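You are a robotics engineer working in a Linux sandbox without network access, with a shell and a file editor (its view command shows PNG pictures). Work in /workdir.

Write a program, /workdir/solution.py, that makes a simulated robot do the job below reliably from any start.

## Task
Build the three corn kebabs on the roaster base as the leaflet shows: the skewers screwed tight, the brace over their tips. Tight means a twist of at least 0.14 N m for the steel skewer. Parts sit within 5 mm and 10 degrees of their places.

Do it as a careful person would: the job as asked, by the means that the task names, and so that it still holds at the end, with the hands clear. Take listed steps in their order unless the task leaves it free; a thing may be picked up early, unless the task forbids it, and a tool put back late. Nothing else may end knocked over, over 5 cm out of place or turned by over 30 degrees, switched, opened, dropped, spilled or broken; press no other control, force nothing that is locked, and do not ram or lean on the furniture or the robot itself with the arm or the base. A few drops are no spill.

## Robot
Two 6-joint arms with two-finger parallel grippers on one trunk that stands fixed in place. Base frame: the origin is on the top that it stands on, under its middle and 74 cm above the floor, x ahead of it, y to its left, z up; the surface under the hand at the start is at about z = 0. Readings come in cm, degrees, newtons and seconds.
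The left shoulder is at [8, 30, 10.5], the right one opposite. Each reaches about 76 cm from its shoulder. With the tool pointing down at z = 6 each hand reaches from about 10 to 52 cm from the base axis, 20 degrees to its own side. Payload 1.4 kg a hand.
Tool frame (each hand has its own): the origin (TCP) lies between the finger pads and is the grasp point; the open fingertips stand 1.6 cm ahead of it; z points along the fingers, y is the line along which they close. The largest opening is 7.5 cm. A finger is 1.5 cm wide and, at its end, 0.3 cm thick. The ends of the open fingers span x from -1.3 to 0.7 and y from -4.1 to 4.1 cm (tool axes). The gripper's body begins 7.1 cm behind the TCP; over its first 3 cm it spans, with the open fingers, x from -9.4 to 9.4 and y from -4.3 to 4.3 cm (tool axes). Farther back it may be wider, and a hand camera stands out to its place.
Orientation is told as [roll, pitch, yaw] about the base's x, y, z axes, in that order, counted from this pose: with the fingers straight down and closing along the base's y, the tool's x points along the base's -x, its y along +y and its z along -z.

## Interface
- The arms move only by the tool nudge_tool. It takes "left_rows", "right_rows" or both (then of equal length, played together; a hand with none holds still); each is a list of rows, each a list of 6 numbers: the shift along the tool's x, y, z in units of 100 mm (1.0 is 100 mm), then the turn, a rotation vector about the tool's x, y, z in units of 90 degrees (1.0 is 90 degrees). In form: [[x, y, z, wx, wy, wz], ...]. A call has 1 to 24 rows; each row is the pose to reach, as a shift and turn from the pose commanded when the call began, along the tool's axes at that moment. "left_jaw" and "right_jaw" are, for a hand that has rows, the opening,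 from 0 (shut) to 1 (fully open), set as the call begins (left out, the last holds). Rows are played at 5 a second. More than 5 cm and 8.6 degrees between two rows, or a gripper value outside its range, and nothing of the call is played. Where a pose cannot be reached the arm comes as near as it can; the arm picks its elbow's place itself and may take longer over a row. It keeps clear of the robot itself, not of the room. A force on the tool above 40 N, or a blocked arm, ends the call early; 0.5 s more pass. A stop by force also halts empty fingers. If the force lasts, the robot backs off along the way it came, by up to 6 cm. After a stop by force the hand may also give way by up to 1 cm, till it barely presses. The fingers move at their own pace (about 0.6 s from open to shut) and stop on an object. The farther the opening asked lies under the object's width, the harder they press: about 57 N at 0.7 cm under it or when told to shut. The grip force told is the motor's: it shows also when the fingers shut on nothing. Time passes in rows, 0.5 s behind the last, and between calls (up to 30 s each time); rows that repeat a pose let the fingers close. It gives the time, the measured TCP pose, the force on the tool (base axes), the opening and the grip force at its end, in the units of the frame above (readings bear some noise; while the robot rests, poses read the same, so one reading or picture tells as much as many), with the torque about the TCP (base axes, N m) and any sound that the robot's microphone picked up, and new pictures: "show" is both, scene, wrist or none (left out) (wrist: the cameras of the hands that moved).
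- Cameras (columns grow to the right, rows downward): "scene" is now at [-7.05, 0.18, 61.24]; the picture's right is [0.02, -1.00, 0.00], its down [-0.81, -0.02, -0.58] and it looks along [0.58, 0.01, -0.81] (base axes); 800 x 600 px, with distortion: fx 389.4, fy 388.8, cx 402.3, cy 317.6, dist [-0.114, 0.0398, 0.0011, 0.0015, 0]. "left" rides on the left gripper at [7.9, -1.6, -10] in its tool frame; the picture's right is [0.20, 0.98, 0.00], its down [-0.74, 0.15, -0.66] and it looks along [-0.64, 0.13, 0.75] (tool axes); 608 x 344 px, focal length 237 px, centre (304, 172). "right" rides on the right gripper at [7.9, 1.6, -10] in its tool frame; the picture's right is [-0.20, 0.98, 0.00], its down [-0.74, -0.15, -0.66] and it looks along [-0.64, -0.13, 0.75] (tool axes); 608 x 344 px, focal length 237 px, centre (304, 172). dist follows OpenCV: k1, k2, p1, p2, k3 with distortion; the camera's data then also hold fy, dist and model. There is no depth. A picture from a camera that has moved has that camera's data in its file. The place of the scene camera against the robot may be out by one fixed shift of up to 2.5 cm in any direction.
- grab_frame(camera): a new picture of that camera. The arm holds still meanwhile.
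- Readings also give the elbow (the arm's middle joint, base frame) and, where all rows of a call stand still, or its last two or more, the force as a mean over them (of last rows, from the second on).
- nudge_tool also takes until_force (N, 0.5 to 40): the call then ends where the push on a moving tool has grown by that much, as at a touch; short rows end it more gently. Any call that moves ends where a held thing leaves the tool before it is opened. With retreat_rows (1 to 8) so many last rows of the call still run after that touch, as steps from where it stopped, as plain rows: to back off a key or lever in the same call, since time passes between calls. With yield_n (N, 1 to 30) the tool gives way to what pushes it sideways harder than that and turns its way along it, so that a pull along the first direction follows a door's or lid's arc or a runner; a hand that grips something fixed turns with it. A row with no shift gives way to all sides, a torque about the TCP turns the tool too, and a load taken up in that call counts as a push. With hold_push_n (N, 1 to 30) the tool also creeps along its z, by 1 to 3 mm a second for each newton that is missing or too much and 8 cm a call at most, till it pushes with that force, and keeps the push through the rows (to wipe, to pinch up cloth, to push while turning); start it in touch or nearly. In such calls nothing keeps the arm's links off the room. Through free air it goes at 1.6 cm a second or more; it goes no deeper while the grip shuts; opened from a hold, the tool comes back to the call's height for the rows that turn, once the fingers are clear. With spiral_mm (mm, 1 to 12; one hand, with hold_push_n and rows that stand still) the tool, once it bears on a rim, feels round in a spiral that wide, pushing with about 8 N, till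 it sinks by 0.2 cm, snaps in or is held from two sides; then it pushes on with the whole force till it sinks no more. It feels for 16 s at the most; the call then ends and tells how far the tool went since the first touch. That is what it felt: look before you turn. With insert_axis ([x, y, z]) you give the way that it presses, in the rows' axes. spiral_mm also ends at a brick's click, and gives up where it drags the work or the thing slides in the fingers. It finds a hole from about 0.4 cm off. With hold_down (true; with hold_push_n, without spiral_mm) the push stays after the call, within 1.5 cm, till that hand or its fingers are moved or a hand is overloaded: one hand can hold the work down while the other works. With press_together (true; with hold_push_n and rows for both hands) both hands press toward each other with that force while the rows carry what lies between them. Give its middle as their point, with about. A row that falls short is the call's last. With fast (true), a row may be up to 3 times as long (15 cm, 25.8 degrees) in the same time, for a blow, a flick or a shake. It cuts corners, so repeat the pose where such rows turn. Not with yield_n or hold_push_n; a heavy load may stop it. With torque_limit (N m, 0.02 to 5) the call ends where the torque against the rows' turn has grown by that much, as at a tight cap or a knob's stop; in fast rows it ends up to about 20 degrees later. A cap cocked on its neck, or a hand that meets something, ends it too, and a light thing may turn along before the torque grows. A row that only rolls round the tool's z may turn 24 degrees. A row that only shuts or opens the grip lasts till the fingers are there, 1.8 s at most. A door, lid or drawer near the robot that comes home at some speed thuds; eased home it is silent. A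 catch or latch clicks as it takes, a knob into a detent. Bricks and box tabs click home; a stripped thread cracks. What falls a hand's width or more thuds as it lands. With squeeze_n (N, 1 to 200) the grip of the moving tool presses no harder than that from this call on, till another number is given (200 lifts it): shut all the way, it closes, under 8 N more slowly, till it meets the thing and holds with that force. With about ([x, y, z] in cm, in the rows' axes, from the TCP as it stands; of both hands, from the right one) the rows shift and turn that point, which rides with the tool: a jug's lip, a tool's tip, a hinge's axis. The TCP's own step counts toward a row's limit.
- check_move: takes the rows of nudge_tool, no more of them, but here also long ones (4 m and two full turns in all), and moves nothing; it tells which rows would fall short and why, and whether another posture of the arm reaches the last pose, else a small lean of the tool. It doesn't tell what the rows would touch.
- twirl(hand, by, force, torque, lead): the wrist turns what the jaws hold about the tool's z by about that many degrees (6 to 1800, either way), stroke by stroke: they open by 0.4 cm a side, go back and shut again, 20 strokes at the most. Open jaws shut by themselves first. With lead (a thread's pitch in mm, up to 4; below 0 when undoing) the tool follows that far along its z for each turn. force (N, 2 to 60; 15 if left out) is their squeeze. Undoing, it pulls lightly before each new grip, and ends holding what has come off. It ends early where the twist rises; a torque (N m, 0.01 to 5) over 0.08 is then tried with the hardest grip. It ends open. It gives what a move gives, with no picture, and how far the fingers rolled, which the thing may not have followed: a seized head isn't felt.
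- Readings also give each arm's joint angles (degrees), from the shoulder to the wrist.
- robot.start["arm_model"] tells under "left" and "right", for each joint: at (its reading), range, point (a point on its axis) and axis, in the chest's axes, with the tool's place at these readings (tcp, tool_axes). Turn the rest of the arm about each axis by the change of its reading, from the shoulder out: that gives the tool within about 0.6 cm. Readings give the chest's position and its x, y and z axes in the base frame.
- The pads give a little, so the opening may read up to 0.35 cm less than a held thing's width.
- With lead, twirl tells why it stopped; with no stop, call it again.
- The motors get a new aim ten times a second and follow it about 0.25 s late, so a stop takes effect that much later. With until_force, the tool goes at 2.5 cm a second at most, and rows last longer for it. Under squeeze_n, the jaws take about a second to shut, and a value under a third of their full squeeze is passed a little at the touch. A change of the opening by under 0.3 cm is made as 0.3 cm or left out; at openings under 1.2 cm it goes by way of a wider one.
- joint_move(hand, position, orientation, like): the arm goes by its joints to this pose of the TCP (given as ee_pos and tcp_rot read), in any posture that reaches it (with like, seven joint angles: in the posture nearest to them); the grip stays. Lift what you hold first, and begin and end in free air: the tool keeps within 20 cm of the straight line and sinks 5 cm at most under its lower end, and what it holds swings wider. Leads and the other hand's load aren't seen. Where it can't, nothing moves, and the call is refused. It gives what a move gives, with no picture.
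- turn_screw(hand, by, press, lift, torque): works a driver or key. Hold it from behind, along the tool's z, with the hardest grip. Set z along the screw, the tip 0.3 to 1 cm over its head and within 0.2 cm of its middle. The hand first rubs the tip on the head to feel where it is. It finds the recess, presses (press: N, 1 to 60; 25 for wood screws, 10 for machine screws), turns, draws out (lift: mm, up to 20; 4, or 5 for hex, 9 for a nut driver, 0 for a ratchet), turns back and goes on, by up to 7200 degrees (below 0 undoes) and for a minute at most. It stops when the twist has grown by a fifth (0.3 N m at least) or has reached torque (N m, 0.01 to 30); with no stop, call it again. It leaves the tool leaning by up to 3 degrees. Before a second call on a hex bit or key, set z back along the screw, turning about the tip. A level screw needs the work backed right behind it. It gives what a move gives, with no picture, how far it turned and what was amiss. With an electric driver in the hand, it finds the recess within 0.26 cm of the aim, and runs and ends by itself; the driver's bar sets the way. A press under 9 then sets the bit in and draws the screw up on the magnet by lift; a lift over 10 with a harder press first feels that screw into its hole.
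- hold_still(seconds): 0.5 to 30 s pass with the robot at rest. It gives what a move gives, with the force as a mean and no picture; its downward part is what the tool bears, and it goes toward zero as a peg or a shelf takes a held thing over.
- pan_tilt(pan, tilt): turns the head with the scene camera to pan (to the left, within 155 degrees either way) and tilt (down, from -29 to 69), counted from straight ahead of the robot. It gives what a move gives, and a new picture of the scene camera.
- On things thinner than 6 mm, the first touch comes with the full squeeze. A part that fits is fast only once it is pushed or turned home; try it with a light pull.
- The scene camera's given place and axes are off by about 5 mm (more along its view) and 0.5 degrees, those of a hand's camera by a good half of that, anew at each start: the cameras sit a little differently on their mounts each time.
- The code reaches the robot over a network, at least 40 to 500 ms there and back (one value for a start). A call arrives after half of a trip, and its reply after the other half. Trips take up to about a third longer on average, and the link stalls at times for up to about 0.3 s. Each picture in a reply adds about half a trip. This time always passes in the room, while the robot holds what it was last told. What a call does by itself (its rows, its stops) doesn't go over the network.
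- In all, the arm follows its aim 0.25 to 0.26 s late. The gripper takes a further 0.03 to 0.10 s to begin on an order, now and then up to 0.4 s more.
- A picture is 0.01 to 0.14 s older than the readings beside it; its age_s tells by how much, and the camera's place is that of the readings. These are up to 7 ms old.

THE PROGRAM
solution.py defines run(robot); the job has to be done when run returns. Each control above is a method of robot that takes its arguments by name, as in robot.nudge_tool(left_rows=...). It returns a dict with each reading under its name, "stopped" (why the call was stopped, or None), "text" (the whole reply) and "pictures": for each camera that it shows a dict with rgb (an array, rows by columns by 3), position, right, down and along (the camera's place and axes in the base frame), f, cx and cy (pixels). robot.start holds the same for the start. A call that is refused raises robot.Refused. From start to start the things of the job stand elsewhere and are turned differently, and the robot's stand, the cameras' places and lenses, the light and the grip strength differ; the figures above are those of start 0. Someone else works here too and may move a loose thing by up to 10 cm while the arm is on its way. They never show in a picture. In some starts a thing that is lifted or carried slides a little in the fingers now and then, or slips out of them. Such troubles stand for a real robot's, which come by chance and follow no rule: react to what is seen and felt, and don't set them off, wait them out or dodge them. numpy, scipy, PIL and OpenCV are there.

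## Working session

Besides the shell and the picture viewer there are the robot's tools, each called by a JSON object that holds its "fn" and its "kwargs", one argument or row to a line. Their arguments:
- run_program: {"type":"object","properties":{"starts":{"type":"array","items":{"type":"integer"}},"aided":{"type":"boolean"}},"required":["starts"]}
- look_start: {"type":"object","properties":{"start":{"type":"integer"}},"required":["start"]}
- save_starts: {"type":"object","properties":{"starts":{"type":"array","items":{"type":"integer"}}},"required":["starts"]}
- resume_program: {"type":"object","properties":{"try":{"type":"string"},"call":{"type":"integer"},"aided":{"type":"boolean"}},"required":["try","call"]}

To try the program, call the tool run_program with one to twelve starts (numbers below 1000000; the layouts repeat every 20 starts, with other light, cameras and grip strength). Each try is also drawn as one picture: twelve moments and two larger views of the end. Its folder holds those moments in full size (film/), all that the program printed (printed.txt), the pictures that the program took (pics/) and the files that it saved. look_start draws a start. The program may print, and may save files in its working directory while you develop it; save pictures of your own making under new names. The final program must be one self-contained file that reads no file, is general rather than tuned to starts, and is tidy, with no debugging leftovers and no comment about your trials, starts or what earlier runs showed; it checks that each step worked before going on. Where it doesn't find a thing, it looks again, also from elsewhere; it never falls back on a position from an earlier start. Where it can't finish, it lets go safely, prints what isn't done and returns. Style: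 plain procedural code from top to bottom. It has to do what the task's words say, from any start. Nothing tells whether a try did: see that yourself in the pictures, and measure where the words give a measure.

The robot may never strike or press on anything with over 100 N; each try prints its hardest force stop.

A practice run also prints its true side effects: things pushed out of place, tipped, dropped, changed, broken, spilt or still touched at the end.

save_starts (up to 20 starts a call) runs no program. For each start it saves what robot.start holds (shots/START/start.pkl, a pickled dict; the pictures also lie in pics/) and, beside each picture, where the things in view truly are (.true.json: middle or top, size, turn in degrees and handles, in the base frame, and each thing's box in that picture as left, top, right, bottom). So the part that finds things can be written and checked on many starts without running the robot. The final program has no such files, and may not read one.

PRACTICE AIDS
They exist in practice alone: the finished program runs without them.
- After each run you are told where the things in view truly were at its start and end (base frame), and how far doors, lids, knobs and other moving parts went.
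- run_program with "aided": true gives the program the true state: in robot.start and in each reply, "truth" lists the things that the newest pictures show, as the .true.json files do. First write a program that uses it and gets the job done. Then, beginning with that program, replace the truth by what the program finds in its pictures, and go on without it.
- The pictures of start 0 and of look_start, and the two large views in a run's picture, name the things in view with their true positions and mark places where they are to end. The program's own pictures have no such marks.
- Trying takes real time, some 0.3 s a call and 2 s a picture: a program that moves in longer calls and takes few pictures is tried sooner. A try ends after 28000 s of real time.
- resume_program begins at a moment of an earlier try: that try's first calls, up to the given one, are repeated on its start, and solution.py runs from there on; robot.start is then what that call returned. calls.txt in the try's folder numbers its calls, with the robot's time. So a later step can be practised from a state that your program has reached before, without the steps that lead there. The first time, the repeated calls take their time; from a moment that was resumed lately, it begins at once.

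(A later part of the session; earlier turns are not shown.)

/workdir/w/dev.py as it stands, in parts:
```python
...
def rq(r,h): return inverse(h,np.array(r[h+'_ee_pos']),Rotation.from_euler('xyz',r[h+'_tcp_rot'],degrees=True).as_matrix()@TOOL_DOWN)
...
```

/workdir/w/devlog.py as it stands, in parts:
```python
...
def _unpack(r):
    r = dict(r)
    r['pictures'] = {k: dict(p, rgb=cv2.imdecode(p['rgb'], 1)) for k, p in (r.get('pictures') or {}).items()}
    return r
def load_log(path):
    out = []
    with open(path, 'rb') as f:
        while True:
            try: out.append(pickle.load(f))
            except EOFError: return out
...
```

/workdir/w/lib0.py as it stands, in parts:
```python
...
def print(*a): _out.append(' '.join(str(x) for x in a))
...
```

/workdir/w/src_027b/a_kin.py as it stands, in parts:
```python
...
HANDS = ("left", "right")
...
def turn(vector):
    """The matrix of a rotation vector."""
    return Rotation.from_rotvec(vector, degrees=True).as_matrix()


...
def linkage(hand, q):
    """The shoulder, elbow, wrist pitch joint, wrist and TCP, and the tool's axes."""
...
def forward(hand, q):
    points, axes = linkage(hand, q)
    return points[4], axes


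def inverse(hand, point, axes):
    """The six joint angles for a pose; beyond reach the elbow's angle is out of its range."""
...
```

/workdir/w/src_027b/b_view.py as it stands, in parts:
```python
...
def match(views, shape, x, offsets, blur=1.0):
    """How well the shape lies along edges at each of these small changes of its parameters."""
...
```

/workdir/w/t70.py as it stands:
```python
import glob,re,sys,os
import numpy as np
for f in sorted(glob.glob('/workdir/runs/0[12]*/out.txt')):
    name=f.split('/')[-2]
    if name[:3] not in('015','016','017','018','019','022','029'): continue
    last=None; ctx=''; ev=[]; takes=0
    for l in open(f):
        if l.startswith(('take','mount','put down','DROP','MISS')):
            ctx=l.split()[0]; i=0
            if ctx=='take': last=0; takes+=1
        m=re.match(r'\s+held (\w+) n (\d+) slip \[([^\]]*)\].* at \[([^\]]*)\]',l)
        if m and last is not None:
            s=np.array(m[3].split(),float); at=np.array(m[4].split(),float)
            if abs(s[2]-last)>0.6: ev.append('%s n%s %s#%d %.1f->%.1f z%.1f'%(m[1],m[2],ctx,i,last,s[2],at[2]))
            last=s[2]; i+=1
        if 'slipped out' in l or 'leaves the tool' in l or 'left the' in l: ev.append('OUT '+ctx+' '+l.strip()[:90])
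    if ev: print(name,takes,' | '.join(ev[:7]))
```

{"fn": "run_program", "kwargs": {
  "starts": [0,2,5,25,41,7,12,14,16,18],
  "aided": true
}}

```text
start 0: the program ran to its end; ended at 1129 s after 582 calls; force stops 0; side effects: none; picture: runs/030_start0/film.png
truly, at the start (base frame, cm): roaster base middle [32.3, -0.3, 1.2], turned -91.0 degrees; corn wheel middle [17.2, 22.6, 1.1], turned -91.0 degrees; corn wheel middle [23.6, 39.6, 1.8], turned 86.0 degrees; corn wheel middle [33.3, 38.7, 2.0], turned 150.0 degrees; zucchini round middle [24.8, -19.4, 2.1], turned -102.0 degrees; zucchini round middle [44.3, -19.9, 1.5], turned 102.0 degrees; zucchini round middle [44.0, -29.1, 1.7], turned -16.0 degrees; sausage round middle [38.4, -13.2, 1.7], turned -8.0 degrees; sausage round middle [30.4, -26.6, 2.2], turned -87.0 degrees; sausage round middle [12.9, -19.8, 1.0], turned -147.0 degrees; corn wheel middle [15.4, 30.6, 1.1], turned -167.0 degrees; corn wheel middle [30.7, 25.7, 2.3], turned -90.0 degrees; corn wheel middle [21.6, 14.8, 2.3], turned -99.0 degrees; skewer brace middle [45.9, 28.9, 3.2], turned -77.0 degrees; steel skewer middle [38.1, -18.4, 8.0], turned -87.0 degrees; steel skewer middle [38.4, -26.2, 8.0], turned -87.0 degrees
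truly, at the end (base frame, cm): roaster base middle [32.2, -0.4, 1.2], turned -92.0 degrees; corn wheel middle [17.2, 22.6, 1.1], turned -91.0 degrees; corn wheel middle [23.6, 39.6, 1.8], turned 86.0 degrees; corn wheel middle [33.3, 38.7, 2.0], turned 150.0 degrees; zucchini round middle [24.8, -19.4, 2.1], turned -102.0 degrees; zucchini round middle [44.3, -19.9, 1.5], turned 102.0 degrees; zucchini round middle [43.9, -29.1, 1.7], turned -15.0 degrees; sausage round middle [38.4, -13.2, 1.7], turned -9.0 degrees; sausage round middle [30.4, -26.6, 2.2], turned -87.0 degrees; sausage round middle [12.9, -19.8, 1.0], turned -147.0 degrees; corn wheel middle [15.4, 30.6, 1.1], turned -167.0 degrees; corn wheel middle [30.7, 25.7, 2.3], turned -90.0 degrees; corn wheel middle [37.4, -0.6, 4.3], turned -150.0 degrees; skewer brace middle [45.9, 28.9, 3.2], turned -77.0 degrees; steel skewer middle [37.4, -0.6, 8.0], turned -58.0 degrees; steel skewer middle [29.8, 4.2, 8.0], turned -42.0 degrees
Not done, because test ends. Still to be put on: corn, corn, zucchini, zucchini, zucchini, sausage, sausage, sausage, corn, corn, corn, brace.

start 2: the program ran to its end; ended at 1013 s after 564 calls; force stops 0; side effects: none; picture: runs/030_start2/film.png
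truly, at the start (base frame, cm): roaster base middle [39.3, 4.6, 1.2], turned -92.0 degrees; corn wheel middle [18.8, 31.5, 1.1], turned 161.0 degrees; corn wheel middle [35.6, 46.9, 1.1], turned 13.0 degrees; corn wheel middle [17.7, 19.3, 1.1], turned -112.0 degrees; zucchini round middle [38.2, -9.8, 2.1], turned 18.0 degrees; zucchini round middle [19.7, -12.0, 0.9], turned 35.0 degrees; zucchini round middle [24.9, -34.8, 1.6], turned -162.0 degrees; sausage round middle [50.4, -11.2, 1.0], turned -174.0 degrees; sausage round middle [36.0, -21.5, 2.2], turned -90.0 degrees; sausage round middle [20.0, -20.3, 1.0], turned 18.0 degrees; corn wheel middle [44.0, 20.1, 2.3], turned -167.0 degrees; corn wheel middle [34.4, 30.0, 2.3], turned -90.0 degrees; corn wheel middle [30.2, 37.3, 2.3], turned 168.0 degrees; skewer brace middle [47.9, 36.6, 3.2], turned -16.0 degrees; steel skewer middle [44.0, -13.7, 8.0], turned -90.0 degrees; steel skewer middle [44.0, -21.5, 8.0], turned -90.0 degrees
truly, at the end (base frame, cm): roaster base middle [39.2, 4.6, 1.2], turned -93.0 degrees; corn wheel middle [18.8, 31.5, 1.1], turned 161.0 degrees; corn wheel middle [35.6, 46.9, 1.1], turned 13.0 degrees; corn wheel middle [17.7, 19.3, 1.1], turned -112.0 degrees; zucchini round middle [38.2, -9.8, 2.1], turned 18.0 degrees; zucchini round middle [19.7, -12.0, 0.9], turned 35.0 degrees; zucchini round middle [24.9, -34.8, 1.6], turned -161.0 degrees; sausage round middle [50.4, -11.2, 1.0], turned -174.0 degrees; sausage round middle [36.0, -21.5, 2.2], turned -90.0 degrees; sausage round middle [20.0, -20.3, 1.0], turned 18.0 degrees; corn wheel middle [44.3, 4.3, 4.3], turned -177.0 degrees; corn wheel middle [34.4, 30.0, 2.3], turned -90.0 degrees; corn wheel middle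 [30.2, 37.3, 2.3], turned 168.0 degrees; skewer brace middle [47.9, 36.6, 3.2], turned -16.0 degrees; steel skewer middle [44.4, 4.3, 8.0], turned -60.0 degrees; steel skewer middle [36.9, 9.2, 8.0], turned -11.0 degrees
Not done, because test ends. Still to be put on: corn, corn, zucchini, zucchini, zucchini, sausage, sausage, sausage, corn, corn, corn, brace.

start 5: the program ran to its end; ended at 1067 s after 564 calls; force stops 0; side effects: none; picture: runs/030_start5/film.png
truly, at the start (base frame, cm): roaster base middle [40.0, -0.5, 1.2], turned -98.0 degrees; corn wheel middle [23.2, 36.4, 2.0], turned 20.0 degrees; corn wheel middle [34.8, 42.5, 1.1], turned -62.0 degrees; corn wheel middle [19.3, 19.7, 1.1], turned 117.0 degrees; zucchini round middle [30.9, -25.2, 2.1], turned -96.0 degrees; zucchini round middle [18.2, -23.7, 0.9], turned 158.0 degrees; zucchini round middle [50.0, -20.3, 1.6], turned 86.0 degrees; sausage round middle [36.0, -26.5, 2.2], turned -90.0 degrees; sausage round middle [49.6, -36.3, 1.7], turned -117.0 degrees; corn wheel middle [23.4, 29.6, 2.1], turned -10.0 degrees; corn wheel middle [35.1, 27.4, 2.3], turned -88.0 degrees; corn wheel middle [42.9, 21.9, 2.3], turned 120.0 degrees; skewer brace middle [47.0, 40.0, 3.2], turned -14.0 degrees; steel skewer middle [44.0, -18.7, 8.0], turned -90.0 degrees; steel skewer middle [44.0, -26.5, 8.0], turned -90.0 degrees; steel skewer middle [44.0, -34.3, 8.0], turned -90.0 degrees
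truly, at the end (base frame, cm): roaster base middle [40.0, -0.6, 1.2], turned -98.0 degrees; corn wheel middle [23.2, 36.4, 2.0], turned 20.0 degrees; corn wheel middle [34.8, 42.5, 1.1], turned -62.0 degrees; corn wheel middle [19.3, 19.7, 1.1], turned 117.0 degrees; zucchini round middle [30.9, -25.2, 2.1], turned -96.0 degrees; zucchini round middle [18.2, -23.7, 0.9], turned 158.0 degrees; zucchini round middle [50.0, -20.3, 1.6], turned 86.0 degrees; sausage round middle [22.6, -41.2, 1.0], turned -131.0 degrees; sausage round middle [36.0, -26.5, 2.2], turned -90.0 degrees; sausage round middle [49.6, -36.3, 1.7], turned -117.0 degrees; corn wheel middle [23.4, 29.6, 2.1], turned -10.0 degrees; corn wheel middle [35.1, 27.4, 2.3], turned -88.0 degrees; corn wheel middle [45.0, -1.3, 4.3], turned 103.0 degrees; skewer brace middle [47.0, 40.0, 3.2], turned -14.0 degrees; steel skewer middle [45.1, -1.3, 8.0], turned -61.0 degrees; steel skewer middle [38.0, 4.2, 8.0], turned 0.0 degrees
Not done, because test ends. Still to be put on: corn, corn, zucchini, zucchini, zucchini, sausage, sausage, sausage, corn, corn, corn, brace.

start 25: the program ran to its end; ended at 965 s after 545 calls; force stops 0; side effects: none; picture: runs/030_start25/film.png
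truly, at the start (base frame, cm): roaster base middle [40.0, -0.5, 1.2], turned -98.0 degrees; corn wheel middle [23.2, 36.4, 2.0], turned 20.0 degrees; corn wheel middle [34.8, 42.5, 1.1], turned -62.0 degrees; corn wheel middle [19.3, 19.7, 1.1], turned 117.0 degrees; zucchini round middle [30.9, -25.2, 2.1], turned -96.0 degrees; zucchini round middle [18.2, -23.7, 0.9], turned 158.0 degrees; zucchini round middle [50.0, -20.3, 1.6], turned 86.0 degrees; sausage round middle [36.0, -26.5, 2.2], turned -90.0 degrees; sausage round middle [49.6, -36.3, 1.7], turned -117.0 degrees; corn wheel middle [23.4, 29.6, 2.1], turned -10.0 degrees; corn wheel middle [35.1, 27.4, 2.3], turned -88.0 degrees; corn wheel middle [42.9, 21.9, 2.3], turned 120.0 degrees; skewer brace middle [47.0, 40.0, 3.2], turned -14.0 degrees; steel skewer middle [44.0, -18.7, 8.0], turned -90.0 degrees; steel skewer middle [44.0, -26.5, 8.0], turned -90.0 degrees; steel skewer middle [44.0, -34.3, 8.0], turned -90.0 degrees
truly, at the end (base frame, cm): roaster base middle [40.0, -0.5, 1.2], turned -98.0 degrees; corn wheel middle [23.2, 36.4, 2.0], turned 20.0 degrees; corn wheel middle [34.8, 42.5, 1.1], turned -62.0 degrees; corn wheel middle [19.3, 19.7, 1.1], turned 117.0 degrees; zucchini round middle [30.9, -25.2, 2.1], turned -96.0 degrees; zucchini round middle [18.2, -23.7, 0.9], turned 158.0 degrees; zucchini round middle [50.0, -20.3, 1.6], turned 86.0 degrees; sausage round middle [22.6, -41.2, 1.0], turned -131.0 degrees; sausage round middle [36.0, -26.5, 2.2], turned -90.0 degrees; sausage round middle [49.6, -36.3, 1.7], turned -117.0 degrees; corn wheel middle [23.4, 29.6, 2.1], turned -10.0 degrees; corn wheel middle [35.1, 27.4, 2.3], turned -88.0 degrees; corn wheel middle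 [45.1, -1.3, 4.3], turned 90.0 degrees; skewer brace middle [47.0, 40.0, 3.2], turned -14.0 degrees; steel skewer middle [45.1, -1.2, 8.0], turned -61.0 degrees; steel skewer middle [38.0, 4.3, 8.0], turned -36.0 degrees
Not done, because test ends. Still to be put on: corn, corn, zucchini, zucchini, zucchini, sausage, sausage, sausage, corn, corn, corn, brace.

start 41: the program ran to its end; ended at 903 s after 552 calls; force stops 0; side effects: none; picture: runs/030_start41/film.png
truly, at the start (base frame, cm): roaster base middle [36.1, 7.4, 1.2], turned -91.0 degrees; corn wheel middle [45.2, 24.8, 2.3], turned 151.0 degrees; corn wheel middle [17.5, 23.0, 1.1], turned -175.0 degrees; zucchini round middle [51.6, -25.6, 0.9], turned 180.0 degrees; zucchini round middle [49.8, -7.5, 1.6], turned 133.0 degrees; zucchini round middle [30.0, -22.2, 2.1], turned -148.0 degrees; sausage round middle [50.7, -17.2, 1.0], turned 122.0 degrees; sausage round middle [36.4, -17.0, 2.2], turned -87.0 degrees; sausage round middle [39.4, -24.7, 2.2], turned 49.0 degrees; corn wheel middle [35.6, 49.4, 1.9], turned 68.0 degrees; corn wheel middle [34.6, 36.2, 2.3], turned -93.0 degrees; corn wheel middle [29.1, 25.0, 2.3], turned -161.0 degrees; skewer brace middle [51.3, 40.4, 3.2], turned -76.0 degrees; steel skewer middle [43.9, -8.8, 8.0], turned -87.0 degrees; steel skewer middle [44.3, -16.6, 8.0], turned -87.0 degrees; steel skewer middle [44.7, -24.4, 8.0], turned -87.0 degrees
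truly, at the end (base frame, cm): roaster base middle [36.1, 7.3, 1.2], turned -91.0 degrees; corn wheel middle [23.3, 44.1, 2.0], turned -180.0 degrees; corn wheel middle [45.2, 24.8, 2.3], turned 151.0 degrees; corn wheel middle [17.5, 23.0, 1.1], turned -175.0 degrees; zucchini round middle [51.6, -25.6, 0.9], turned 180.0 degrees; zucchini round middle [49.8, -7.5, 1.6], turned 133.0 degrees; zucchini round middle [30.0, -22.2, 2.1], turned -148.0 degrees; sausage round middle [50.7, -17.2, 1.0], turned 122.0 degrees; sausage round middle [36.3, -17.0, 2.2], turned -87.0 degrees; sausage round middle [39.3, -24.8, 2.2], turned 49.0 degrees; corn wheel middle [35.6, 49.4, 1.9], turned 68.0 degrees; corn wheel middle [34.6, 36.2, 2.3], turned -93.0 degrees; corn wheel middle [41.3, 7.2, 4.3], turned 158.0 degrees; skewer brace middle [51.3, 40.4, 3.2], turned -76.0 degrees; steel skewer middle [41.3, 7.3, 8.0], turned -68.0 degrees; steel skewer middle [33.5, 11.9, 8.0], turned 22.0 degrees
Not done, because test ends. Still to be put on: corn, corn, zucchini, zucchini, zucchini, sausage, sausage, sausage, corn, corn, corn, brace.

start 7: the program ran to its end; ended at 993 s after 537 calls; force stops 0; side effects: none; picture: runs/030_start7/film.png
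truly, at the start (base frame, cm): roaster base middle [37.5, -6.0, 1.2], turned -90.0 degrees; corn wheel middle [39.1, 9.4, 2.3], turned -53.0 degrees; corn wheel middle [18.8, 18.0, 1.1], turned -146.0 degrees; corn wheel middle [33.1, 26.4, 2.3], turned -79.0 degrees; zucchini round middle [23.2, -21.2, 2.1], turned 41.0 degrees; zucchini round middle [34.0, -22.8, 2.1], turned 8.0 degrees; zucchini round middle [27.8, -27.5, 2.1], turned -155.0 degrees; sausage round middle [32.6, 5.5, 1.5], turned 2.0 degrees; sausage round middle [34.9, -32.0, 2.2], turned -86.0 degrees; sausage round middle [52.0, -36.3, 1.0], turned -55.0 degrees; corn wheel middle [19.4, 28.8, 1.1], turned -7.0 degrees; corn wheel middle [34.4, 20.0, 2.3], turned -90.0 degrees; corn wheel middle [31.0, 37.3, 1.1], turned 167.0 degrees; skewer brace middle [46.7, 30.4, 3.2], turned -47.0 degrees; steel skewer middle [42.4, -23.7, 8.0], turned -86.0 degrees; steel skewer middle [42.8, -31.5, 8.0], turned -87.0 degrees
truly, at the end (base frame, cm): roaster base middle [37.4, -6.0, 1.2], turned -90.0 degrees; corn wheel middle [42.5, -6.0, 4.3], turned -113.0 degrees; corn wheel middle [18.8, 18.0, 1.1], turned -146.0 degrees; corn wheel middle [33.1, 26.4, 2.3], turned -79.0 degrees; zucchini round middle [23.1, -21.1, 2.1], turned 41.0 degrees; zucchini round middle [33.9, -22.6, 2.1], turned 8.0 degrees; zucchini round middle [27.7, -27.4, 2.1], turned -154.0 degrees; sausage round middle [32.6, 5.5, 1.5], turned 2.0 degrees; sausage round middle [34.8, -31.8, 2.2], turned -86.0 degrees; sausage round middle [52.0, -36.3, 1.0], turned -55.0 degrees; corn wheel middle [19.4, 28.8, 1.1], turned -7.0 degrees; corn wheel middle [34.4, 20.0, 2.3], turned -90.0 degrees; corn wheel middle [31.0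, 37.3, 1.1], turned 167.0 degrees; skewer brace middle [46.7, 30.4, 3.2], turned -47.0 degrees; steel skewer middle [42.6, -6.0, 8.0], turned -59.0 degrees; steel skewer middle [34.8, -1.5, 8.0], turned -30.0 degrees
Not done, because test ends. Still to be put on: corn, corn, zucchini, zucchini, zucchini, sausage, sausage, sausage, corn, corn, corn, brace.

start 12: the program ran to its end; ended at 918 s after 542 calls; force stops 0; side effects: none; picture: runs/030_start12/film.png
truly, at the start (base frame, cm): roaster base middle [37.7, -6.8, 1.2], turned -91.0 degrees; corn wheel middle [20.4, 29.8, 1.1], turned 98.0 degrees; corn wheel middle [18.5, 19.8, 1.1], turned -122.0 degrees; corn wheel middle [34.7, 26.9, 2.3], turned 119.0 degrees; zucchini round middle [32.0, -21.8, 2.1], turned 70.0 degrees; zucchini round middle [16.9, -18.9, 0.9], turned -27.0 degrees; sausage round middle [27.2, -29.0, 2.2], turned -107.0 degrees; sausage round middle [36.0, -31.5, 2.2], turned -90.0 degrees; sausage round middle [50.3, -27.1, 1.0], turned 161.0 degrees; corn wheel middle [27.7, 37.4, 1.1], turned 179.0 degrees; corn wheel middle [34.4, 20.0, 2.3], turned -90.0 degrees; corn wheel middle [27.6, 24.9, 2.3], turned -88.0 degrees; skewer brace middle [47.6, 16.3, 3.2], turned -90.0 degrees; steel skewer middle [44.0, -23.7, 8.0], turned -90.0 degrees; steel skewer middle [44.0, -31.5, 8.0], turned -90.0 degrees; steel skewer middle [44.0, -39.3, 8.0], turned -90.0 degrees
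truly, at the end (base frame, cm): roaster base middle [37.6, -6.8, 1.2], turned -91.0 degrees; corn wheel middle [20.4, 29.8, 1.1], turned 98.0 degrees; corn wheel middle [18.5, 19.8, 1.1], turned -122.0 degrees; corn wheel middle [34.7, 26.9, 2.3], turned 119.0 degrees; zucchini round middle [32.0, -21.8, 2.1], turned 70.0 degrees; zucchini round middle [16.9, -18.9, 0.9], turned -27.0 degrees; zucchini round middle [23.9, -45.4, 1.5], turned 161.0 degrees; sausage round middle [27.2, -29.0, 2.2], turned -107.0 degrees; sausage round middle [36.0, -31.5, 2.2], turned -90.0 degrees; sausage round middle [50.3, -27.1, 1.0], turned 161.0 degrees; corn wheel middle [27.7, 37.4, 1.1], turned 179.0 degrees; corn wheel middle [42.8, -6.9, 4.3], turned -129.0 degrees; corn wheel middle [27.6, 24.9, 2.3], turned -88.0 degrees; skewer brace middle [47.6, 16.3, 3.2], turned -91.0 degrees; steel skewer middle [42.8, -6.9, 8.0], turned -54.0 degrees; steel skewer middle [35.0, -2.3, 8.0], turned -40.0 degrees
Not done, because test ends. Still to be put on: corn, corn, zucchini, zucchini, zucchini, sausage, sausage, sausage, corn, corn, corn, brace.

start 14: the program ran to its end; ended at 1015 s after 597 calls; force stops 0; side effects: none; picture: runs/030_start14/film.png
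truly, at the start (base frame, cm): roaster base middle [37.8, 15.0, 1.2], turned -99.0 degrees; corn wheel middle [48.0, 31.9, 2.3], turned -162.0 degrees; corn wheel middle [16.9, 32.5, 1.1], turned 32.0 degrees; corn wheel middle [23.7, 32.7, 2.3], turned 0.0 degrees; zucchini round middle [18.6, -19.9, 0.9], turned 57.0 degrees; zucchini round middle [26.6, -27.9, 0.9], turned 142.0 degrees; zucchini round middle [50.2, -13.1, 1.5], turned -110.0 degrees; sausage round middle [17.3, -11.3, 1.0], turned -99.0 degrees; sausage round middle [36.0, -11.5, 2.2], turned -90.0 degrees; sausage round middle [49.6, -20.3, 1.7], turned -164.0 degrees; corn wheel middle [36.2, 55.8, 1.1], turned 138.0 degrees; corn wheel middle [34.4, 40.0, 2.3], turned -90.0 degrees; corn wheel middle [33.8, 30.6, 2.3], turned -105.0 degrees; skewer brace middle [48.1, 44.7, 3.2], turned -143.0 degrees; steel skewer middle [44.0, -3.7, 8.0], turned -90.0 degrees; steel skewer middle [44.0, -11.5, 8.0], turned -90.0 degrees
truly, at the end (base frame, cm): roaster base middle [37.8, 14.9, 1.2], turned -99.0 degrees; corn wheel middle [48.0, 31.9, 2.3], turned -162.0 degrees; corn wheel middle [16.9, 32.5, 1.1], turned 32.0 degrees; corn wheel middle [23.7, 32.7, 2.3], turned 0.0 degrees; zucchini round middle [18.6, -19.9, 0.9], turned 57.0 degrees; zucchini round middle [26.6, -27.9, 0.9], turned 142.0 degrees; zucchini round middle [50.2, -13.1, 1.5], turned -110.0 degrees; sausage round middle [17.3, -11.3, 1.0], turned -99.0 degrees; sausage round middle [36.0, -11.5, 2.2], turned -90.0 degrees; sausage round middle [49.6, -20.3, 1.7], turned -164.0 degrees; corn wheel middle [36.2, 55.8, 1.1], turned 138.0 degrees; corn wheel middle [34.4, 40.0, 2.3], turned -90.0 degrees; corn wheel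 middle [35.9, 19.8, 4.3], turned -125.0 degrees; skewer brace middle [48.1, 44.7, 3.2], turned -143.0 degrees; steel skewer middle [36.0, 19.8, 8.0], turned -69.0 degrees; steel skewer middle [43.0, 14.1, 8.0], turned -49.0 degrees
Not done, because test ends. Still to be put on: corn, corn, zucchini, zucchini, zucchini, sausage, sausage, sausage, corn, corn, corn, brace.

start 16: the program ran to its end; ended at 1140 s after 588 calls; force stops 0; side effects: none; picture: runs/030_start16/film.png
truly, at the start (base frame, cm): roaster base middle [39.4, 9.9, 1.2], turned -91.0 degrees; corn wheel middle [27.3, 40.3, 2.3], turned 84.0 degrees; corn wheel middle [17.4, 22.1, 1.1], turned -112.0 degrees; corn wheel middle [17.8, 46.7, 1.1], turned -135.0 degrees; zucchini round middle [23.2, -6.1, 2.1], turned -14.0 degrees; zucchini round middle [25.3, -30.1, 0.9], turned 47.0 degrees; zucchini round middle [48.7, -18.5, 1.7], turned -10.0 degrees; sausage round middle [18.6, -16.0, 1.0], turned 56.0 degrees; sausage round middle [35.2, -15.9, 2.2], turned -90.0 degrees; sausage round middle [29.5, -14.9, 2.2], turned -129.0 degrees; corn wheel middle [30.4, 52.6, 1.1], turned -1.0 degrees; corn wheel middle [35.7, 36.2, 2.3], turned -92.0 degrees; corn wheel middle [43.7, 28.3, 2.3], turned 139.0 degrees; skewer brace middle [50.0, 40.2, 3.2], turned -19.0 degrees; steel skewer middle [43.3, -8.2, 8.0], turned -90.0 degrees; steel skewer middle [43.2, -16.0, 8.0], turned -90.0 degrees
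truly, at the end (base frame, cm): roaster base middle [39.4, 9.9, 1.2], turned -91.0 degrees; corn wheel middle [27.3, 40.3, 2.3], turned 84.0 degrees; corn wheel middle [17.4, 22.1, 1.1], turned -112.0 degrees; corn wheel middle [17.8, 46.7, 1.1], turned -135.0 degrees; zucchini round middle [23.1, -6.1, 2.1], turned -14.0 degrees; zucchini round middle [25.3, -30.1, 0.9], turned 47.0 degrees; zucchini round middle [48.7, -18.5, 1.7], turned -10.0 degrees; sausage round middle [18.6, -16.0, 1.0], turned 56.0 degrees; sausage round middle [35.2, -15.9, 2.2], turned -90.0 degrees; sausage round middle [29.5, -14.9, 2.2], turned -129.0 degrees; corn wheel middle [30.4, 52.6, 1.1], turned -1.0 degrees; corn wheel middle [35.7, 36.2, 2.3], turned -92.0 degrees; corn wheel middle [44.5, 9.8, 4.3], turned 109.0 degrees; skewer brace middle [50.0, 40.2, 3.2], turned -19.0 degrees; steel skewer middle [44.6, 9.8, 8.0], turned -71.0 degrees; steel skewer middle [36.9, 14.5, 8.0], turned 19.0 degrees
Not done, because test ends. Still to be put on: corn, corn, zucchini, zucchini, zucchini, sausage, sausage, sausage, corn, corn, corn, brace.

start 18: the program ran to its end; ended at 1118 s after 575 calls; force stops 0; side effects: none; picture: runs/030_start18/film.png
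truly, at the start (base frame, cm): roaster base middle [33.0, 8.3, 1.2], turned -83.0 degrees; corn wheel middle [20.6, 24.1, 2.3], turned -31.0 degrees; corn wheel middle [14.3, 46.8, 1.1], turned 7.0 degrees; corn wheel middle [12.6, 22.0, 1.1], turned 165.0 degrees; zucchini round middle [12.1, -10.6, 0.9], turned -174.0 degrees; zucchini round middle [21.1, -17.3, 2.1], turned -135.0 degrees; zucchini round middle [23.0, -34.1, 0.9], turned -99.0 degrees; sausage round middle [13.5, -16.4, 1.0], turned -49.0 degrees; sausage round middle [31.0, -16.5, 2.2], turned -90.0 degrees; sausage round middle [27.7, -20.9, 2.2], turned -90.0 degrees; corn wheel middle [29.4, 35.0, 2.3], turned -90.0 degrees; corn wheel middle [29.8, 47.9, 2.0], turned -39.0 degrees; skewer brace middle [41.4, 30.4, 3.2], turned -74.0 degrees; steel skewer middle [39.0, -8.7, 8.0], turned -90.0 degrees; steel skewer middle [39.0, -16.5, 8.0], turned -90.0 degrees; steel skewer middle [39.0, -24.3, 8.0], turned -90.0 degrees
truly, at the end (base frame, cm): roaster base middle [33.0, 8.3, 1.2], turned -83.0 degrees; corn wheel middle [38.1, 8.9, 4.3], turned -131.0 degrees; corn wheel middle [12.6, 22.0, 1.1], turned 165.0 degrees; zucchini round middle [12.1, -10.6, 0.9], turned -174.0 degrees; zucchini round middle [21.1, -17.3, 2.1], turned -135.0 degrees; zucchini round middle [23.0, -34.1, 0.9], turned -99.0 degrees; sausage round middle [13.5, -16.4, 1.0], turned -49.0 degrees; sausage round middle [31.0, -16.5, 2.2], turned -90.0 degrees; sausage round middle [27.7, -20.9, 2.2], turned -90.0 degrees; corn wheel middle [29.4, 35.0, 2.3], turned -90.0 degrees; corn wheel middle [29.8, 47.9, 2.0], turned -39.0 degrees; skewer brace middle [41.4, 30.4, 3.2], turned -74.0 degrees; steel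 skewer middle [38.1, 8.8, 8.0], turned 33.0 degrees; steel skewer middle [29.9, 12.4, 8.0], turned -39.0 degrees; steel skewer middle [30.9, 3.5, 8.0], turned -38.0 degrees; corn wheel board middle [32.0, 35.0, 0.6], turned -90.0 degrees
Not done, because test ends. Still to be put on: corn, corn, zucchini, zucchini, zucchini, sausage, sausage, sausage, corn, corn, corn, brace.
```

```bash
cd /workdir; for k in 0 2 5 25 41 7 12 14 16 18; do echo "== $k"; grep -E "^SLIDE|^TROUBLE|^take|^put down|BASE MOVED|^DONE|^cpu" runs/030_start$k/out.txt | cut -c1-100 | sed 's/\[.*\]//' | tr '\n' '|' ; echo; done; sed -i "s/'029')/'029','030')/" w/t70.py; python3 w/t70.py | grep ^030 | cut -c1-300; python3 - <<'E'
import glob,re,numpy as np
n=0;J=[]
for f in sorted(glob.glob('/workdir/runs/030*/out.txt')):
    for l in open(f):
        m=re.match(r'\s+knock (\w+) \[([^\]]*)\] ([\d.]+) ([\d.]+)',l)
        if m:
            n+=1; s=np.array(m[2].split(),float)
            if abs(s[0])>.45 and float(m[4])>max(float(m[3])+.15,.6): print(f[14:26],l.strip())
print(n)
E
```

```text
== 0
take skewer right  pitch 44 n 71 t 118.2|take skewer right  pitch 44 n 200 t 415.4|SLIDE  n 220|TROUBLE the skewer has slid down in the fingers n 224 t 447.9|put down skewer  n 228|take skewer right  pitch 44 n 324 t 604.5|take skewer right  pitch 44 n 444 t 851.4|take corn left  pitch 30 n 546 t 1074.0|DONE t 1128.5 ['corn', 'corn', 'zucchini', 'zucchini', 'zucchini', 'sausage', 'sausage', 'sausage', |cpu 79.871|
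== 2
take skewer right  pitch 44 n 71 t 99.1|take skewer right  pitch 44 n 187 t 369.4|SLIDE  n 204|TROUBLE the skewer has slid down in the fingers n 208 t 393.6|put down skewer  n 211|take skewer left  pitch 44 n 296 t 515.9|take skewer right  pitch 44 n 415 t 742.3|take corn left  pitch 30 n 534 t 973.2|DONE t 1013.3 ['corn', 'corn', 'zucchini', 'zucchini', 'zucchini', 'sausage', 'sausage', 'sausage', |cpu 88.803|
== 5
take skewer right  pitch 44 n 71 t 107.5|take skewer right  pitch 44 n 176 t 368.6|SLIDE  n 195|TROUBLE the skewer has slid down in the fingers n 199 t 398.1|put down skewer  n 202|take skewer left  pitch 44 n 296 t 537.4|take skewer right  pitch 44 n 409 t 779.4|take corn left  pitch 30 n 531 t 1019.2|DONE t 1066.8 ['corn', 'corn', 'zucchini', 'zucchini', 'zucchini', 'sausage', 'sausage', 'sausage', |cpu 87.236|
== 25
take skewer right  pitch 44 n 71 t 94.7|take skewer right  pitch 44 n 169 t 331.0|SLIDE  n 185|TROUBLE the skewer has slid down in the fingers n 189 t 354.9|put down skewer  n 192|take skewer left  pitch 44 n 278 t 485.2|take skewer right  pitch 44 n 403 t 718.0|take corn left  pitch 30 n 514 t 925.7|DONE t 965.2 ['corn', 'corn', 'zucchini', 'zucchini', 'zucchini', 'sausage', 'sausage', 'sausage', '|cpu 91.5|
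== 41
take skewer right  pitch 44 n 71 t 91.5|take skewer right  pitch 44 n 180 t 326.3|SLIDE  n 200|TROUBLE the skewer has slid down in the fingers n 204 t 352.9|put down skewer  n 207|take skewer left  pitch 44 n 297 t 466.1|take skewer right  pitch 44 n 414 t 666.4|take corn left  pitch 30 n 518 t 867.4|DONE t 903.3 ['corn', 'corn', 'zucchini', 'zucchini', 'zucchini', 'sausage', 'sausage', 'sausage', '|cpu 80.248|
== 7
take skewer right  pitch 44 n 71 t 105.2|take skewer right  pitch 44 n 161 t 343.4|SLIDE  n 174|TROUBLE the skewer has slid down in the fingers n 178 t 365.5|put down skewer  n 182|take skewer right  pitch 44 n 286 t 505.4|take skewer right  pitch 44 n 420 t 750.9|take corn left  pitch 30 n 510 t 952.6|DONE t 993.2 ['corn', 'corn', 'zucchini', 'zucchini', 'zucchini', 'sausage', 'sausage', 'sausage', '|cpu 78.308|
== 12
take skewer right  pitch 44 n 71 t 89.2|SLIDE  n 82|TROUBLE the skewer has slipped out of the fingers n 86 t 138.4|TROUBLE the left hand was stopped on its way: it fell short n 95 t 148.8|take skewer right  pitch 44 n 160 t 236.1|take skewer right  pitch 44 n 257 t 445.9|take skewer right  pitch 44 n 407 t 688.9|take corn right  pitch 30 n 504 t 874.6|DONE t 918.2 ['corn', 'corn', 'zucchini', 'zucchini', 'zucchini', 'sausage', 'sausage', 'sausage', '|cpu 86.149|
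== 14
take skewer right  pitch 44 n 71 t 102.0|SLIDE  n 89|TROUBLE the skewer has slid down in the fingers n 93 t 159.2|put down skewer  n 96|take skewer left  pitch 44 n 176 t 274.9|take skewer right  pitch 44 n 323 t 518.0|take skewer right  pitch 44 n 461 t 765.0|take corn left  pitch 30 n 565 t 975.2|DONE t 1015.0 ['corn', 'corn', 'zucchini', 'zucchini', 'zucchini', 'sausage', 'sausage', 'sausage', |cpu 86.612|
== 16
take skewer right  pitch 44 n 71 t 113.8|take skewer right  pitch 44 n 187 t 389.7|SLIDE  n 209|TROUBLE the right hand does not reach  n 225 t 440.6|put down skewer  n 226|take skewer left  pitch 44 n 321 t 604.1|take skewer right  pitch 44 n 441 t 842.9|take corn left  pitch 30 n 559 t 1092.6|DONE t 1139.4 ['corn', 'corn', 'zucchini', 'zucchini', 'zucchini', 'sausage', 'sausage', 'sausage', |cpu 88.712|
== 18
take skewer right  pitch 44 n 71 t 115.5|SLIDE  n 89|TROUBLE the skewer has slid down in the fingers n 93 t 176.9|put down skewer  n 97|take skewer left  pitch 44 n 194 t 322.9|take skewer right  pitch 44 n 301 t 565.1|take skewer right  pitch 44 n 420 t 814.9|take corn left  pitch 30 n 540 t 1068.0|DONE t 1118.2 ['corn', 'corn', 'zucchini', 'zucchini', 'zucchini', 'sausage', 'sausage', 'sausage', |cpu 80.489|
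030_start12/ knock skewer [ 0.48 -0.01 -0.08 -0.06  2.37 -0.17] 0.669 0.891
030_start16/ knock skewer [-0.78 -0.01 -4.52 -0.27 32.56  0.44] 0.456 0.888
030_start2/o knock skewer [-0.77 -0.01 -4.98  0.01  0.87  0.09] 0.663 0.847
030_start41/ knock skewer [-0.7  -0.1  -4.18  1.05 -3.11  1.87] 0.507 0.758
030_start41/ knock skewer [-0.62 -0.05 -1.54 -0.22 -5.34  0.54] 0.619 0.777
030_start5/o knock skewer [ 0.49 -0.01 -0.16 -0.38 -0.02 -0.06] 0.619 0.862
96
```

```bash
cd /workdir && grep -A16 "^SLIDE" runs/030_start12/out.txt | cut -c1-330; echo; grep -A22 "^SLIDE" runs/030_start16/out.txt | cut -c1-220; cat > w/t71.py <<'E'
exec(open('/workdir/w/dev.py').read())
name,lo,hi=sys.argv[1],int(sys.argv[2]),int(sys.argv[3])
L=load_log(f'/workdir/runs/{name}/log.pkl')
for n in range(lo,hi):
    nm,kw,r=L[n]
    h=next((h for h in HANDS if h+'_rows' in kw),kw.get('hand'))
    if 'time' in r and h:
        print(n,nm,h,len(kw.get(h+'_rows',[])),np.round(kw.get(h+'_rows',[[0]])[-1],2),'t',r['time'],r[h+'_ee_pos'],r[h+'_tcp_rot'],'F',r[h+'_ft_force'],r[h+'_width'],r['stopped'],[l for l in r['text'].split('\n') if l and not l.startswith(('time','left_','right_','chest','head','left joints','right joints'))])
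    else: print(n,nm,r.get('text','')[:150] if nm=='check_move' else '')
E
python3 w/t71.py 030_start12 86 101 | cut -c1-420
```

```text
SLIDE [ 43.18 -23.79   3.78   4.51  -0.11  -0.02] n 82
TROUBLE the skewer has slipped out of the fingers n 86 t 138.4
  #94 t148 nudge_tool l [32.08, 48.61, 20.35] F[-3.1, -0.9, -0.4] T[-0.26, 0.45, 0.05] w7.49 g0  the left forearm leant on something, up to 16 N
  #95 t149 joint_move l [31.85, 48.45, 20.37] F[1.7, 1.2, 1.3] T[0.02, 0.02, 0.01] w7.49 g0  the left forearm leant on something, up to 16 N
TROUBLE the left hand was stopped on its way: it fell short n 95 t 148.8
    no way out
    base [ 0.06 -0.08  0.    0.    0.   -0.02] 0.464 0.465
stock skewer [-0.06 -0.07 -0.02  1.23  0.58  0.  ] 0.262 [37.67 -6.77 -0.04  0.    0.   -0.76]
    loose [('skewer', array([ 43.93, -31.54,   1.26,   0.17,   0.07,   0.  ])), ('skewer', array([ 42.84, -21.09,   1.15,   0.41,  -0.49,   0.  ])), ('skewer', array([ 44.03, -39.39,   1.15,   0.71,  -0.02,   0.  ])), ('brace', array([ 46.25,  16.33,   1.17,   0.01,   0.02, 119.31])), ('corn', array([27.63, 37.38,  0.08,  0.  , 
take skewer right [ 42.84 -21.09   1.15   0.41  -0.49   0.  ] pitch 44 n 160 t 236.1
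    sight skewer n 162 [-0.13  0.06  0.   -0.31 -0.39  0.  ] share 0.799 0.0 true-est [0.09 0.14 0.11]
    width 0.42
    held skewer n 168 slip [-0.01  0.04  0.08 -0.84 -0.33  0.01] share 0.837 at [ 42.72 -21.05   1.22  -0.37  -0.11   0.01] true-est [0.12 0.07 0.03]
    held skewer n 170 slip [ 0.03  0.02  0.06 -0.82 -0.87  0.01] share 0.856 at [ 42.38 -21.2    3.55   0.25   0.09   0.04] true-est [0.19 0.09 0.  ]
mount skewer 0 [42.87 -6.84  2.21] low 1.231 n 170
    held skewer n 172 slip [ 0.03  0.03  0.07 -0.79 -0.93  0.02] share 0.879 at [ 42.99 -17.43   4.24  -0.48  -4.29   0.98] true-est [ 0.17 -0.06 -0.07]
    held skewer n 174 slip [ 0.03  0.03  0.08 -0.75 -0.33  0.01] share 0.839 at [ 43.2  -13.85   4.99  -0.34  -8.22   2.  ] true-est [ 0.14 -0.09 -0.07]

SLIDE [38.41 10.95  4.78  0.28  0.42 35.62] n 209
    knock skewer [ 0.08  0.03 -0.63  0.14 26.76 -0.02] 0.572 0.591
    held skewer n 213 slip [ 0.01  0.03 -0.62  0.21 26.51 -0.13] share 0.572 at [36.44 10.66  5.05 13.47 24.88 37.83] true-est [-0.16 -1.27 -3.59]
    knock skewer [ 0.05 -0.02 -0.63  0.01 26.81 -0.03] 0.568 0.589
    held skewer n 215 slip [ 0.01  0.03 -0.62  0.18 26.46 -0.11] share 0.568 at [36.45 10.66  5.04 13.41 24.85 37.85] true-est [-0.16 -1.27 -3.59]
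    base [-0.28  0.04  0.    0.    0.    1.35] 0.42 0.508
    site [ 0.    0.03 -0.62  0.14 26.57 -0.09  0.16 -0.01 -0.18 -0.03 -0.01 -0.35] shares [0.55 0.25 0.44 0.58] off [-0.25 -3.89  2.57]
    knock skewer [-1.24 -0.04 -2.94  0.85 24.76  0.97] 0.29 0.48
    held skewer n 225 slip [ -0.01  -0.02  -5.28   0.42 -23.06   0.19] share 0.29 at [ 43.1   20.     3.74 -31.77 -41.85  36.71] true-est [-1.76 -3.03 -0.44]
    base [-0.41 -0.05  0.    0.    0.    0.91] 0.491 0.579
    site [ -0.01  -0.03  -5.46   0.25 -23.65   0.11   0.01  -0.01   0.08   0.01   0.     0.06] shares [0.35 0.17 0.65 0.51] off [6.39 5.61 1.49]
TROUBLE the right hand does not reach [36. 14. 13.] n 225 t 440.6
    knock skewer [ -1.89  -0.    -3.32   0.79 -29.46   0.56] 0.373 0.528
    held skewer n 226 slip [ -0.02  -0.1   -4.95  -0.3  -20.33  -0.17] share 0.373 at [ 42.95  19.42   3.59 -31.01 -39.05  36.01] true-est [-1.64 -2.68 -0.54]
put down skewer [24.   10.    0.    0.    0.   45.73] n 226
    knock skewer [ -0.98   0.    -2.15   1.69 -32.54   0.99] 0.421 0.565
    held skewer n 228 slip [ -0.01  -0.01  -3.14  -0.48 -28.14  -0.28] share 0.421 at [ 40.1   18.84   5.19 -29.72 -42.19  39.81] true-est [-0.85 -1.91 -1.68]
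    knock skewer [ -0.19   0.04  -3.09  -1.07 -27.45  -0.71] 0.588 0.607
    held skewer n 230 slip [ -0.    -0.01  -3.18  -0.71 -26.14  -0.38] share 0.588 at [ 37.91  18.39   5.92 -24.35 -37.71  43.39] true-est [-0.83 -2.08 -1.5 ]
    knock skewer [ 0.59 -0.02 -4.19  0.11 -8.36 -0.22] 0.464 0.516
    held skewer n 232 slip [  0.    -0.05  -4.29   0.58 -13.27   0.18] share 0.464 at [ 35.05  16.76   5.42 -13.97 -23.76  46.98] true-est [-1.07 -2.37 -0.2 ]
    knock skewer [ -1.81  -0.03  -3.77   0.72 -28.17   1.89] 0.469 0.44
    held skewer n 234 slip [ -0.    -0.02  -3.86   1.3  -10.27   0.26] share 0.469 at [ 32.89  15.16   6.85  -9.89 -19.18  49.45] true-est [-0.86 -2.15 -0.42]
86 grab_frame 
87 nudge_tool right 3 [0. 0. 0. 0. 0. 0.] t 139.9 [42.81, -20.82, 8.74] [-1.9, -41.1, 19.6] F [-1.1, -0.2, 0.4] 1.03 None []
88 nudge_tool right 5 [-0.33 -0.01 -0.37  0.   -0.01 -0.  ] t 141.4 [43.21, -20.7, 13.75] [-2.2, -42.5, 20.0] F [-0.1, -0.3, -0.4] 1.03 None []
89 nudge_tool right 7 [ 0.85 -0.88 -1.62  0.16  0.25  0.29] t 143.4 [29.61, -34.33, 20.1] [-0.1, -20.7, -10.4] F [-1.3, -0.1, -2.4] 1.03 None []
90 joint_move right 0 [0] t 144.2 [29.64, -34.26, 20.09] [-0.2, -20.7, -10.0] F [0.3, 0.2, -0.9] 1.03 None []
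91 grab_frame 
92 nudge_tool left 7 [ 0.37  1.17  0.21 -0.07  0.22 -0.33] t 146.3 [25.29, 45.01, 17.08] [-0.3, -1.6, 40.0] F [-0.2, -0.9, -1.1] 7.49 None []
93 grab_frame 
94 nudge_tool left 5 [-1.19 -0.31 -0.31  0.02 -0.19  0.15] t 148.0 [32.08, 48.61, 20.35] [-0.9, -9.8, 28.5] F [-3.1, -0.9, -0.4] 7.49 None ['the left forearm leant on something, up to 16 N']
95 joint_move left 0 [0] t 148.8 [31.85, 48.45, 20.37] [-1.0, -9.3, 28.7] F [1.7, 1.2, 1.3] 7.49 None ['the left forearm leant on something, up to 16 N']
96 nudge_tool left 3 [0. 0. 0. 0. 0. 0.] t 150.0 [31.9, 48.47, 20.37] [-1.0, -9.4, 28.7] F [0.4, 0.8, 0.3] 7.49 None []
97 nudge_tool left 6 [-0.11 -0.01 -0.52 -0.02 -0.14  0.01] t 151.7 [32.34, 48.8, 25.26] [0.9, -21.9, 28.0] F [-1.2, -1.6, -1.8] 7.49 None []
98 nudge_tool left 6 [ 1.05 -1.17  0.14  0.08  0.02  0.18] t 153.5 [29.78, 34.24, 20.04] [0.0, -20.3, 10.4] F [1.5, -0.3, 2.1] 7.49 None []
99 joint_move left 0 [0] t 154.3 [29.72, 34.25, 20.06] [0.0, -20.2, 10.0] F [-0.1, 0.3, 0.3] 7.49 None []
100 grab_frame 
```

```bash
cd /workdir && grep -l "leant on" runs/0[12]*/out.txt runs/03*/out.txt; grep -h "leant on" runs/0[123]*/out.txt | cut -c1-200 | head -20; cat > w/t72.py <<'E'
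exec(open('/workdir/w/dev.py').read())
L=load_log('/workdir/runs/030_start12/log.pkl')
for n in (92,94,95,97):
    r=L[n][2]; q=rq(r,'left'); print(n,q,r['left_joint angles'],'\n',linkage('left',q)[0]); 
print(L[94][2]['text'])
p,a=forward('left',rq(L[92][2],'left'))
for row in L[94][1]['left_rows']:
    row=np.array(row); print(p+a@row[:3]*10, inverse('left',p+a@row[:3]*10,a@turn(row[3:]*90)))
ims=[_unpack(L[n][2])['pictures'][c]['rgb'][...,::-1] for n,c in ((91,'scene'),(93,'left'))]
im=np.zeros((600,1408,3),np.uint8); im[:,:800]=ims[0]; im[:344,800:]=ims[1]; cv2.imwrite('/workdir/w/o.png',(255*(im/255.)**.7).astype(np.uint8))
E
python3 w/t72.py
```

```text
runs/017_start7/out.txt
runs/029_start7/out.txt
runs/030_start12/out.txt
  #759 t1267 nudge_tool l [22.14, -6.05, 4.39] F[-0.5, 1.5, 1.7] T[0.01, 0.03, 0.0] w4.79 g0  the left forearm leant on something, up to 5 N
  #760 t1268 nudge_tool l [22.12, -6.04, 4.35] F[-2.1, 1.6, 1.5] T[-0.01, -0.09, 0.0] w4.79 g0  the left forearm leant on something, up to 9 N
  #761 t1269 nudge_tool l [22.12, -5.93, 4.33] F[-3.0, 1.7, 2.6] T[-0.06, -0.05, 0.0] w4.79 g0  the left forearm leant on something, up to 9 N
  #762 t1270 nudge_tool l [22.16, -5.91, 4.32] F[-1.2, -1.2, 1.4] T[-0.08, -0.03, -0.02] w4.79 g0  the left forearm leant on something, up to 8 N
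  #763 t1271 nudge_tool l [22.15, -5.93, 4.32] F[-1.1, 1.2, 2.7] T[-0.02, -0.02, 0.0] w4.79 g0  the left forearm leant on something, up to 7 N
  #764 t1272 nudge_tool l [22.15, -5.91, 4.3] F[-1.9, 0.6, 2.1] T[-0.04, -0.04, 0.04] w4.79 g0  the left forearm leant on something, up to 8 N
  #765 t1273 nudge_tool l [22.17, -5.92, 4.31] F[-1.5, 0.4, 1.4] T[-0.07, -0.05, 0.01] w4.79 g0  the left forearm leant on something, up to 8 N
  #766 t1276 nudge_tool l [22.08, -5.94, 4.38] F[-2.4, 0.2, 2.7] T[-0.1, -0.05, 0.0] w3.03 g8  the left forearm leant on something, up to 8 N
  #768 t1279 nudge_tool l [22.25, -5.48, 6.36] F[-0.2, -0.3, -0.7] T[-0.02, 0.02, 0.01] w3.03 g7  the left forearm leant on something, up to 8 N
  #316 t628 nudge_tool l [36.14, 50.26, 19.76] F[-2.6, -1.7, -2.2] T[-0.04, 0.05, -0.02] w7.51 g0  the left forearm leant on something, up to 9 N
  #318 t632 nudge_tool l [31.18, 38.13, 16.8] F[0.5, 1.3, 0.4] T[0.02, 0.01, 0.0] w7.51 g0  the left forearm leant on something, up to 5 N
  #94 t148 nudge_tool l [32.08, 48.61, 20.35] F[-3.1, -0.9, -0.4] T[-0.26, 0.45, 0.05] w7.49 g0  the left forearm leant on something, up to 16 N
  #95 t149 joint_move l [31.85, 48.45, 20.37] F[1.7, 1.2, 1.3] T[0.02, 0.02, 0.01] w7.49 g0  the left forearm leant on something, up to 16 N
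92 [38.36  2.86 90.95 84.58 -0.25  1.64] [-38.4, 2.9, 0.0, 90.9, 84.6, 89.7, 1.6] 
 [[ 7.57 31.24 10.5 ]
 [ 8.6  32.06 36.87]
 [28.08 47.48 41.22]
 [28.25 47.61 33.83]
 [25.29 45.01 17.08]]
94 [35.64 14.63 68.87 86.89 -2.11 -7.04] [-35.6, 14.6, 0.0, 68.9, 86.9, 87.9, -7.0] 
 [[ 7.63 31.17 10.5 ]
 [13.04 35.05 36.04]
 [32.27 48.84 44.78]
 [33.28 49.56 37.48]
 [32.08 48.61 20.35]]
95 [35.67 14.48 69.02 87.39 -2.12 -6.89] [-35.7, 14.4, 0.0, 69.0, 87.4, 87.9, -6.8] 
 [[ 7.62 31.17 10.5 ]
 [12.99 35.02 36.06]
 [32.21 48.82 44.8 ]
 [33.16 49.5  37.49]
 [31.85 48.45 20.37]]
97 [35.55  7.81 66.13 84.22 -1.92 -7.01] [-35.5, 7.8, 0.0, 66.2, 84.2, 88.1, -7.0] 
 [[ 7.63 31.16 10.5 ]
 [10.55 33.25 36.65]
 [28.35 45.97 49.2 ]
 [30.59 47.57 42.33]
 [32.34 48.8  25.26]]
time: 148.0
left_ee_pos: [32.08, 48.61, 20.35]
left_tcp_rot: [-0.9, -9.8, 28.5]
left_ft_force: [-3.1, -0.9, -0.4]
left_wrist_torque: [-0.26, 0.45, 0.05]
left_width: 7.49
left_gripper_force: 0.1
left_joint angles: [-35.6, 14.6, 0.0, 68.9, 86.9, 87.9, -7.0]
left_elbow: [13.0, 35.0, 36.08]
right_ee_pos: [29.64, -34.23, 20.1]
right_tcp_rot: [-0.2, -20.7, -10.0]
right_ft_force: [0.3, -0.7, -0.7]
right_wrist_torque: [-0.01, 0.01, -0.02]
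right_width: 1.03
right_gripper_force: 0.0
right_joint angles: [-10.1, -13.8, 0.0, 99.1, 74.0, 90.1, -0.1]
right_elbow: [1.8, -29.2, 36.11]
left joints allow a turn about the tool's z of: [110.0, -130.0]
the left forearm leant on something, up to 16 N
chest position: [-0.0, -0.0, 10.51]
chest axes: [[1.0, 0.0, 0.0001], [0.0, 1.0, 0.0], [-0.0001, 0.0, 1.0]]
head pan, tilt: [-2.9, 56.9]
[27.18 46.01 17.54] [37.45  4.83 87.4  83.   -0.62 -0.17]
[30.46 47.71 18.58] [36.23  8.78 80.25 81.14 -1.28 -2.62]
[33.8  49.24 19.68] [34.99 12.78 73.01 79.25 -1.95 -5.11]
[35.48 49.94 20.25] [34.36 14.8  69.35 78.28 -2.29 -6.37]
[36.33 50.27 20.55] [34.04 15.83 67.5  77.8  -2.47 -7.01]
```

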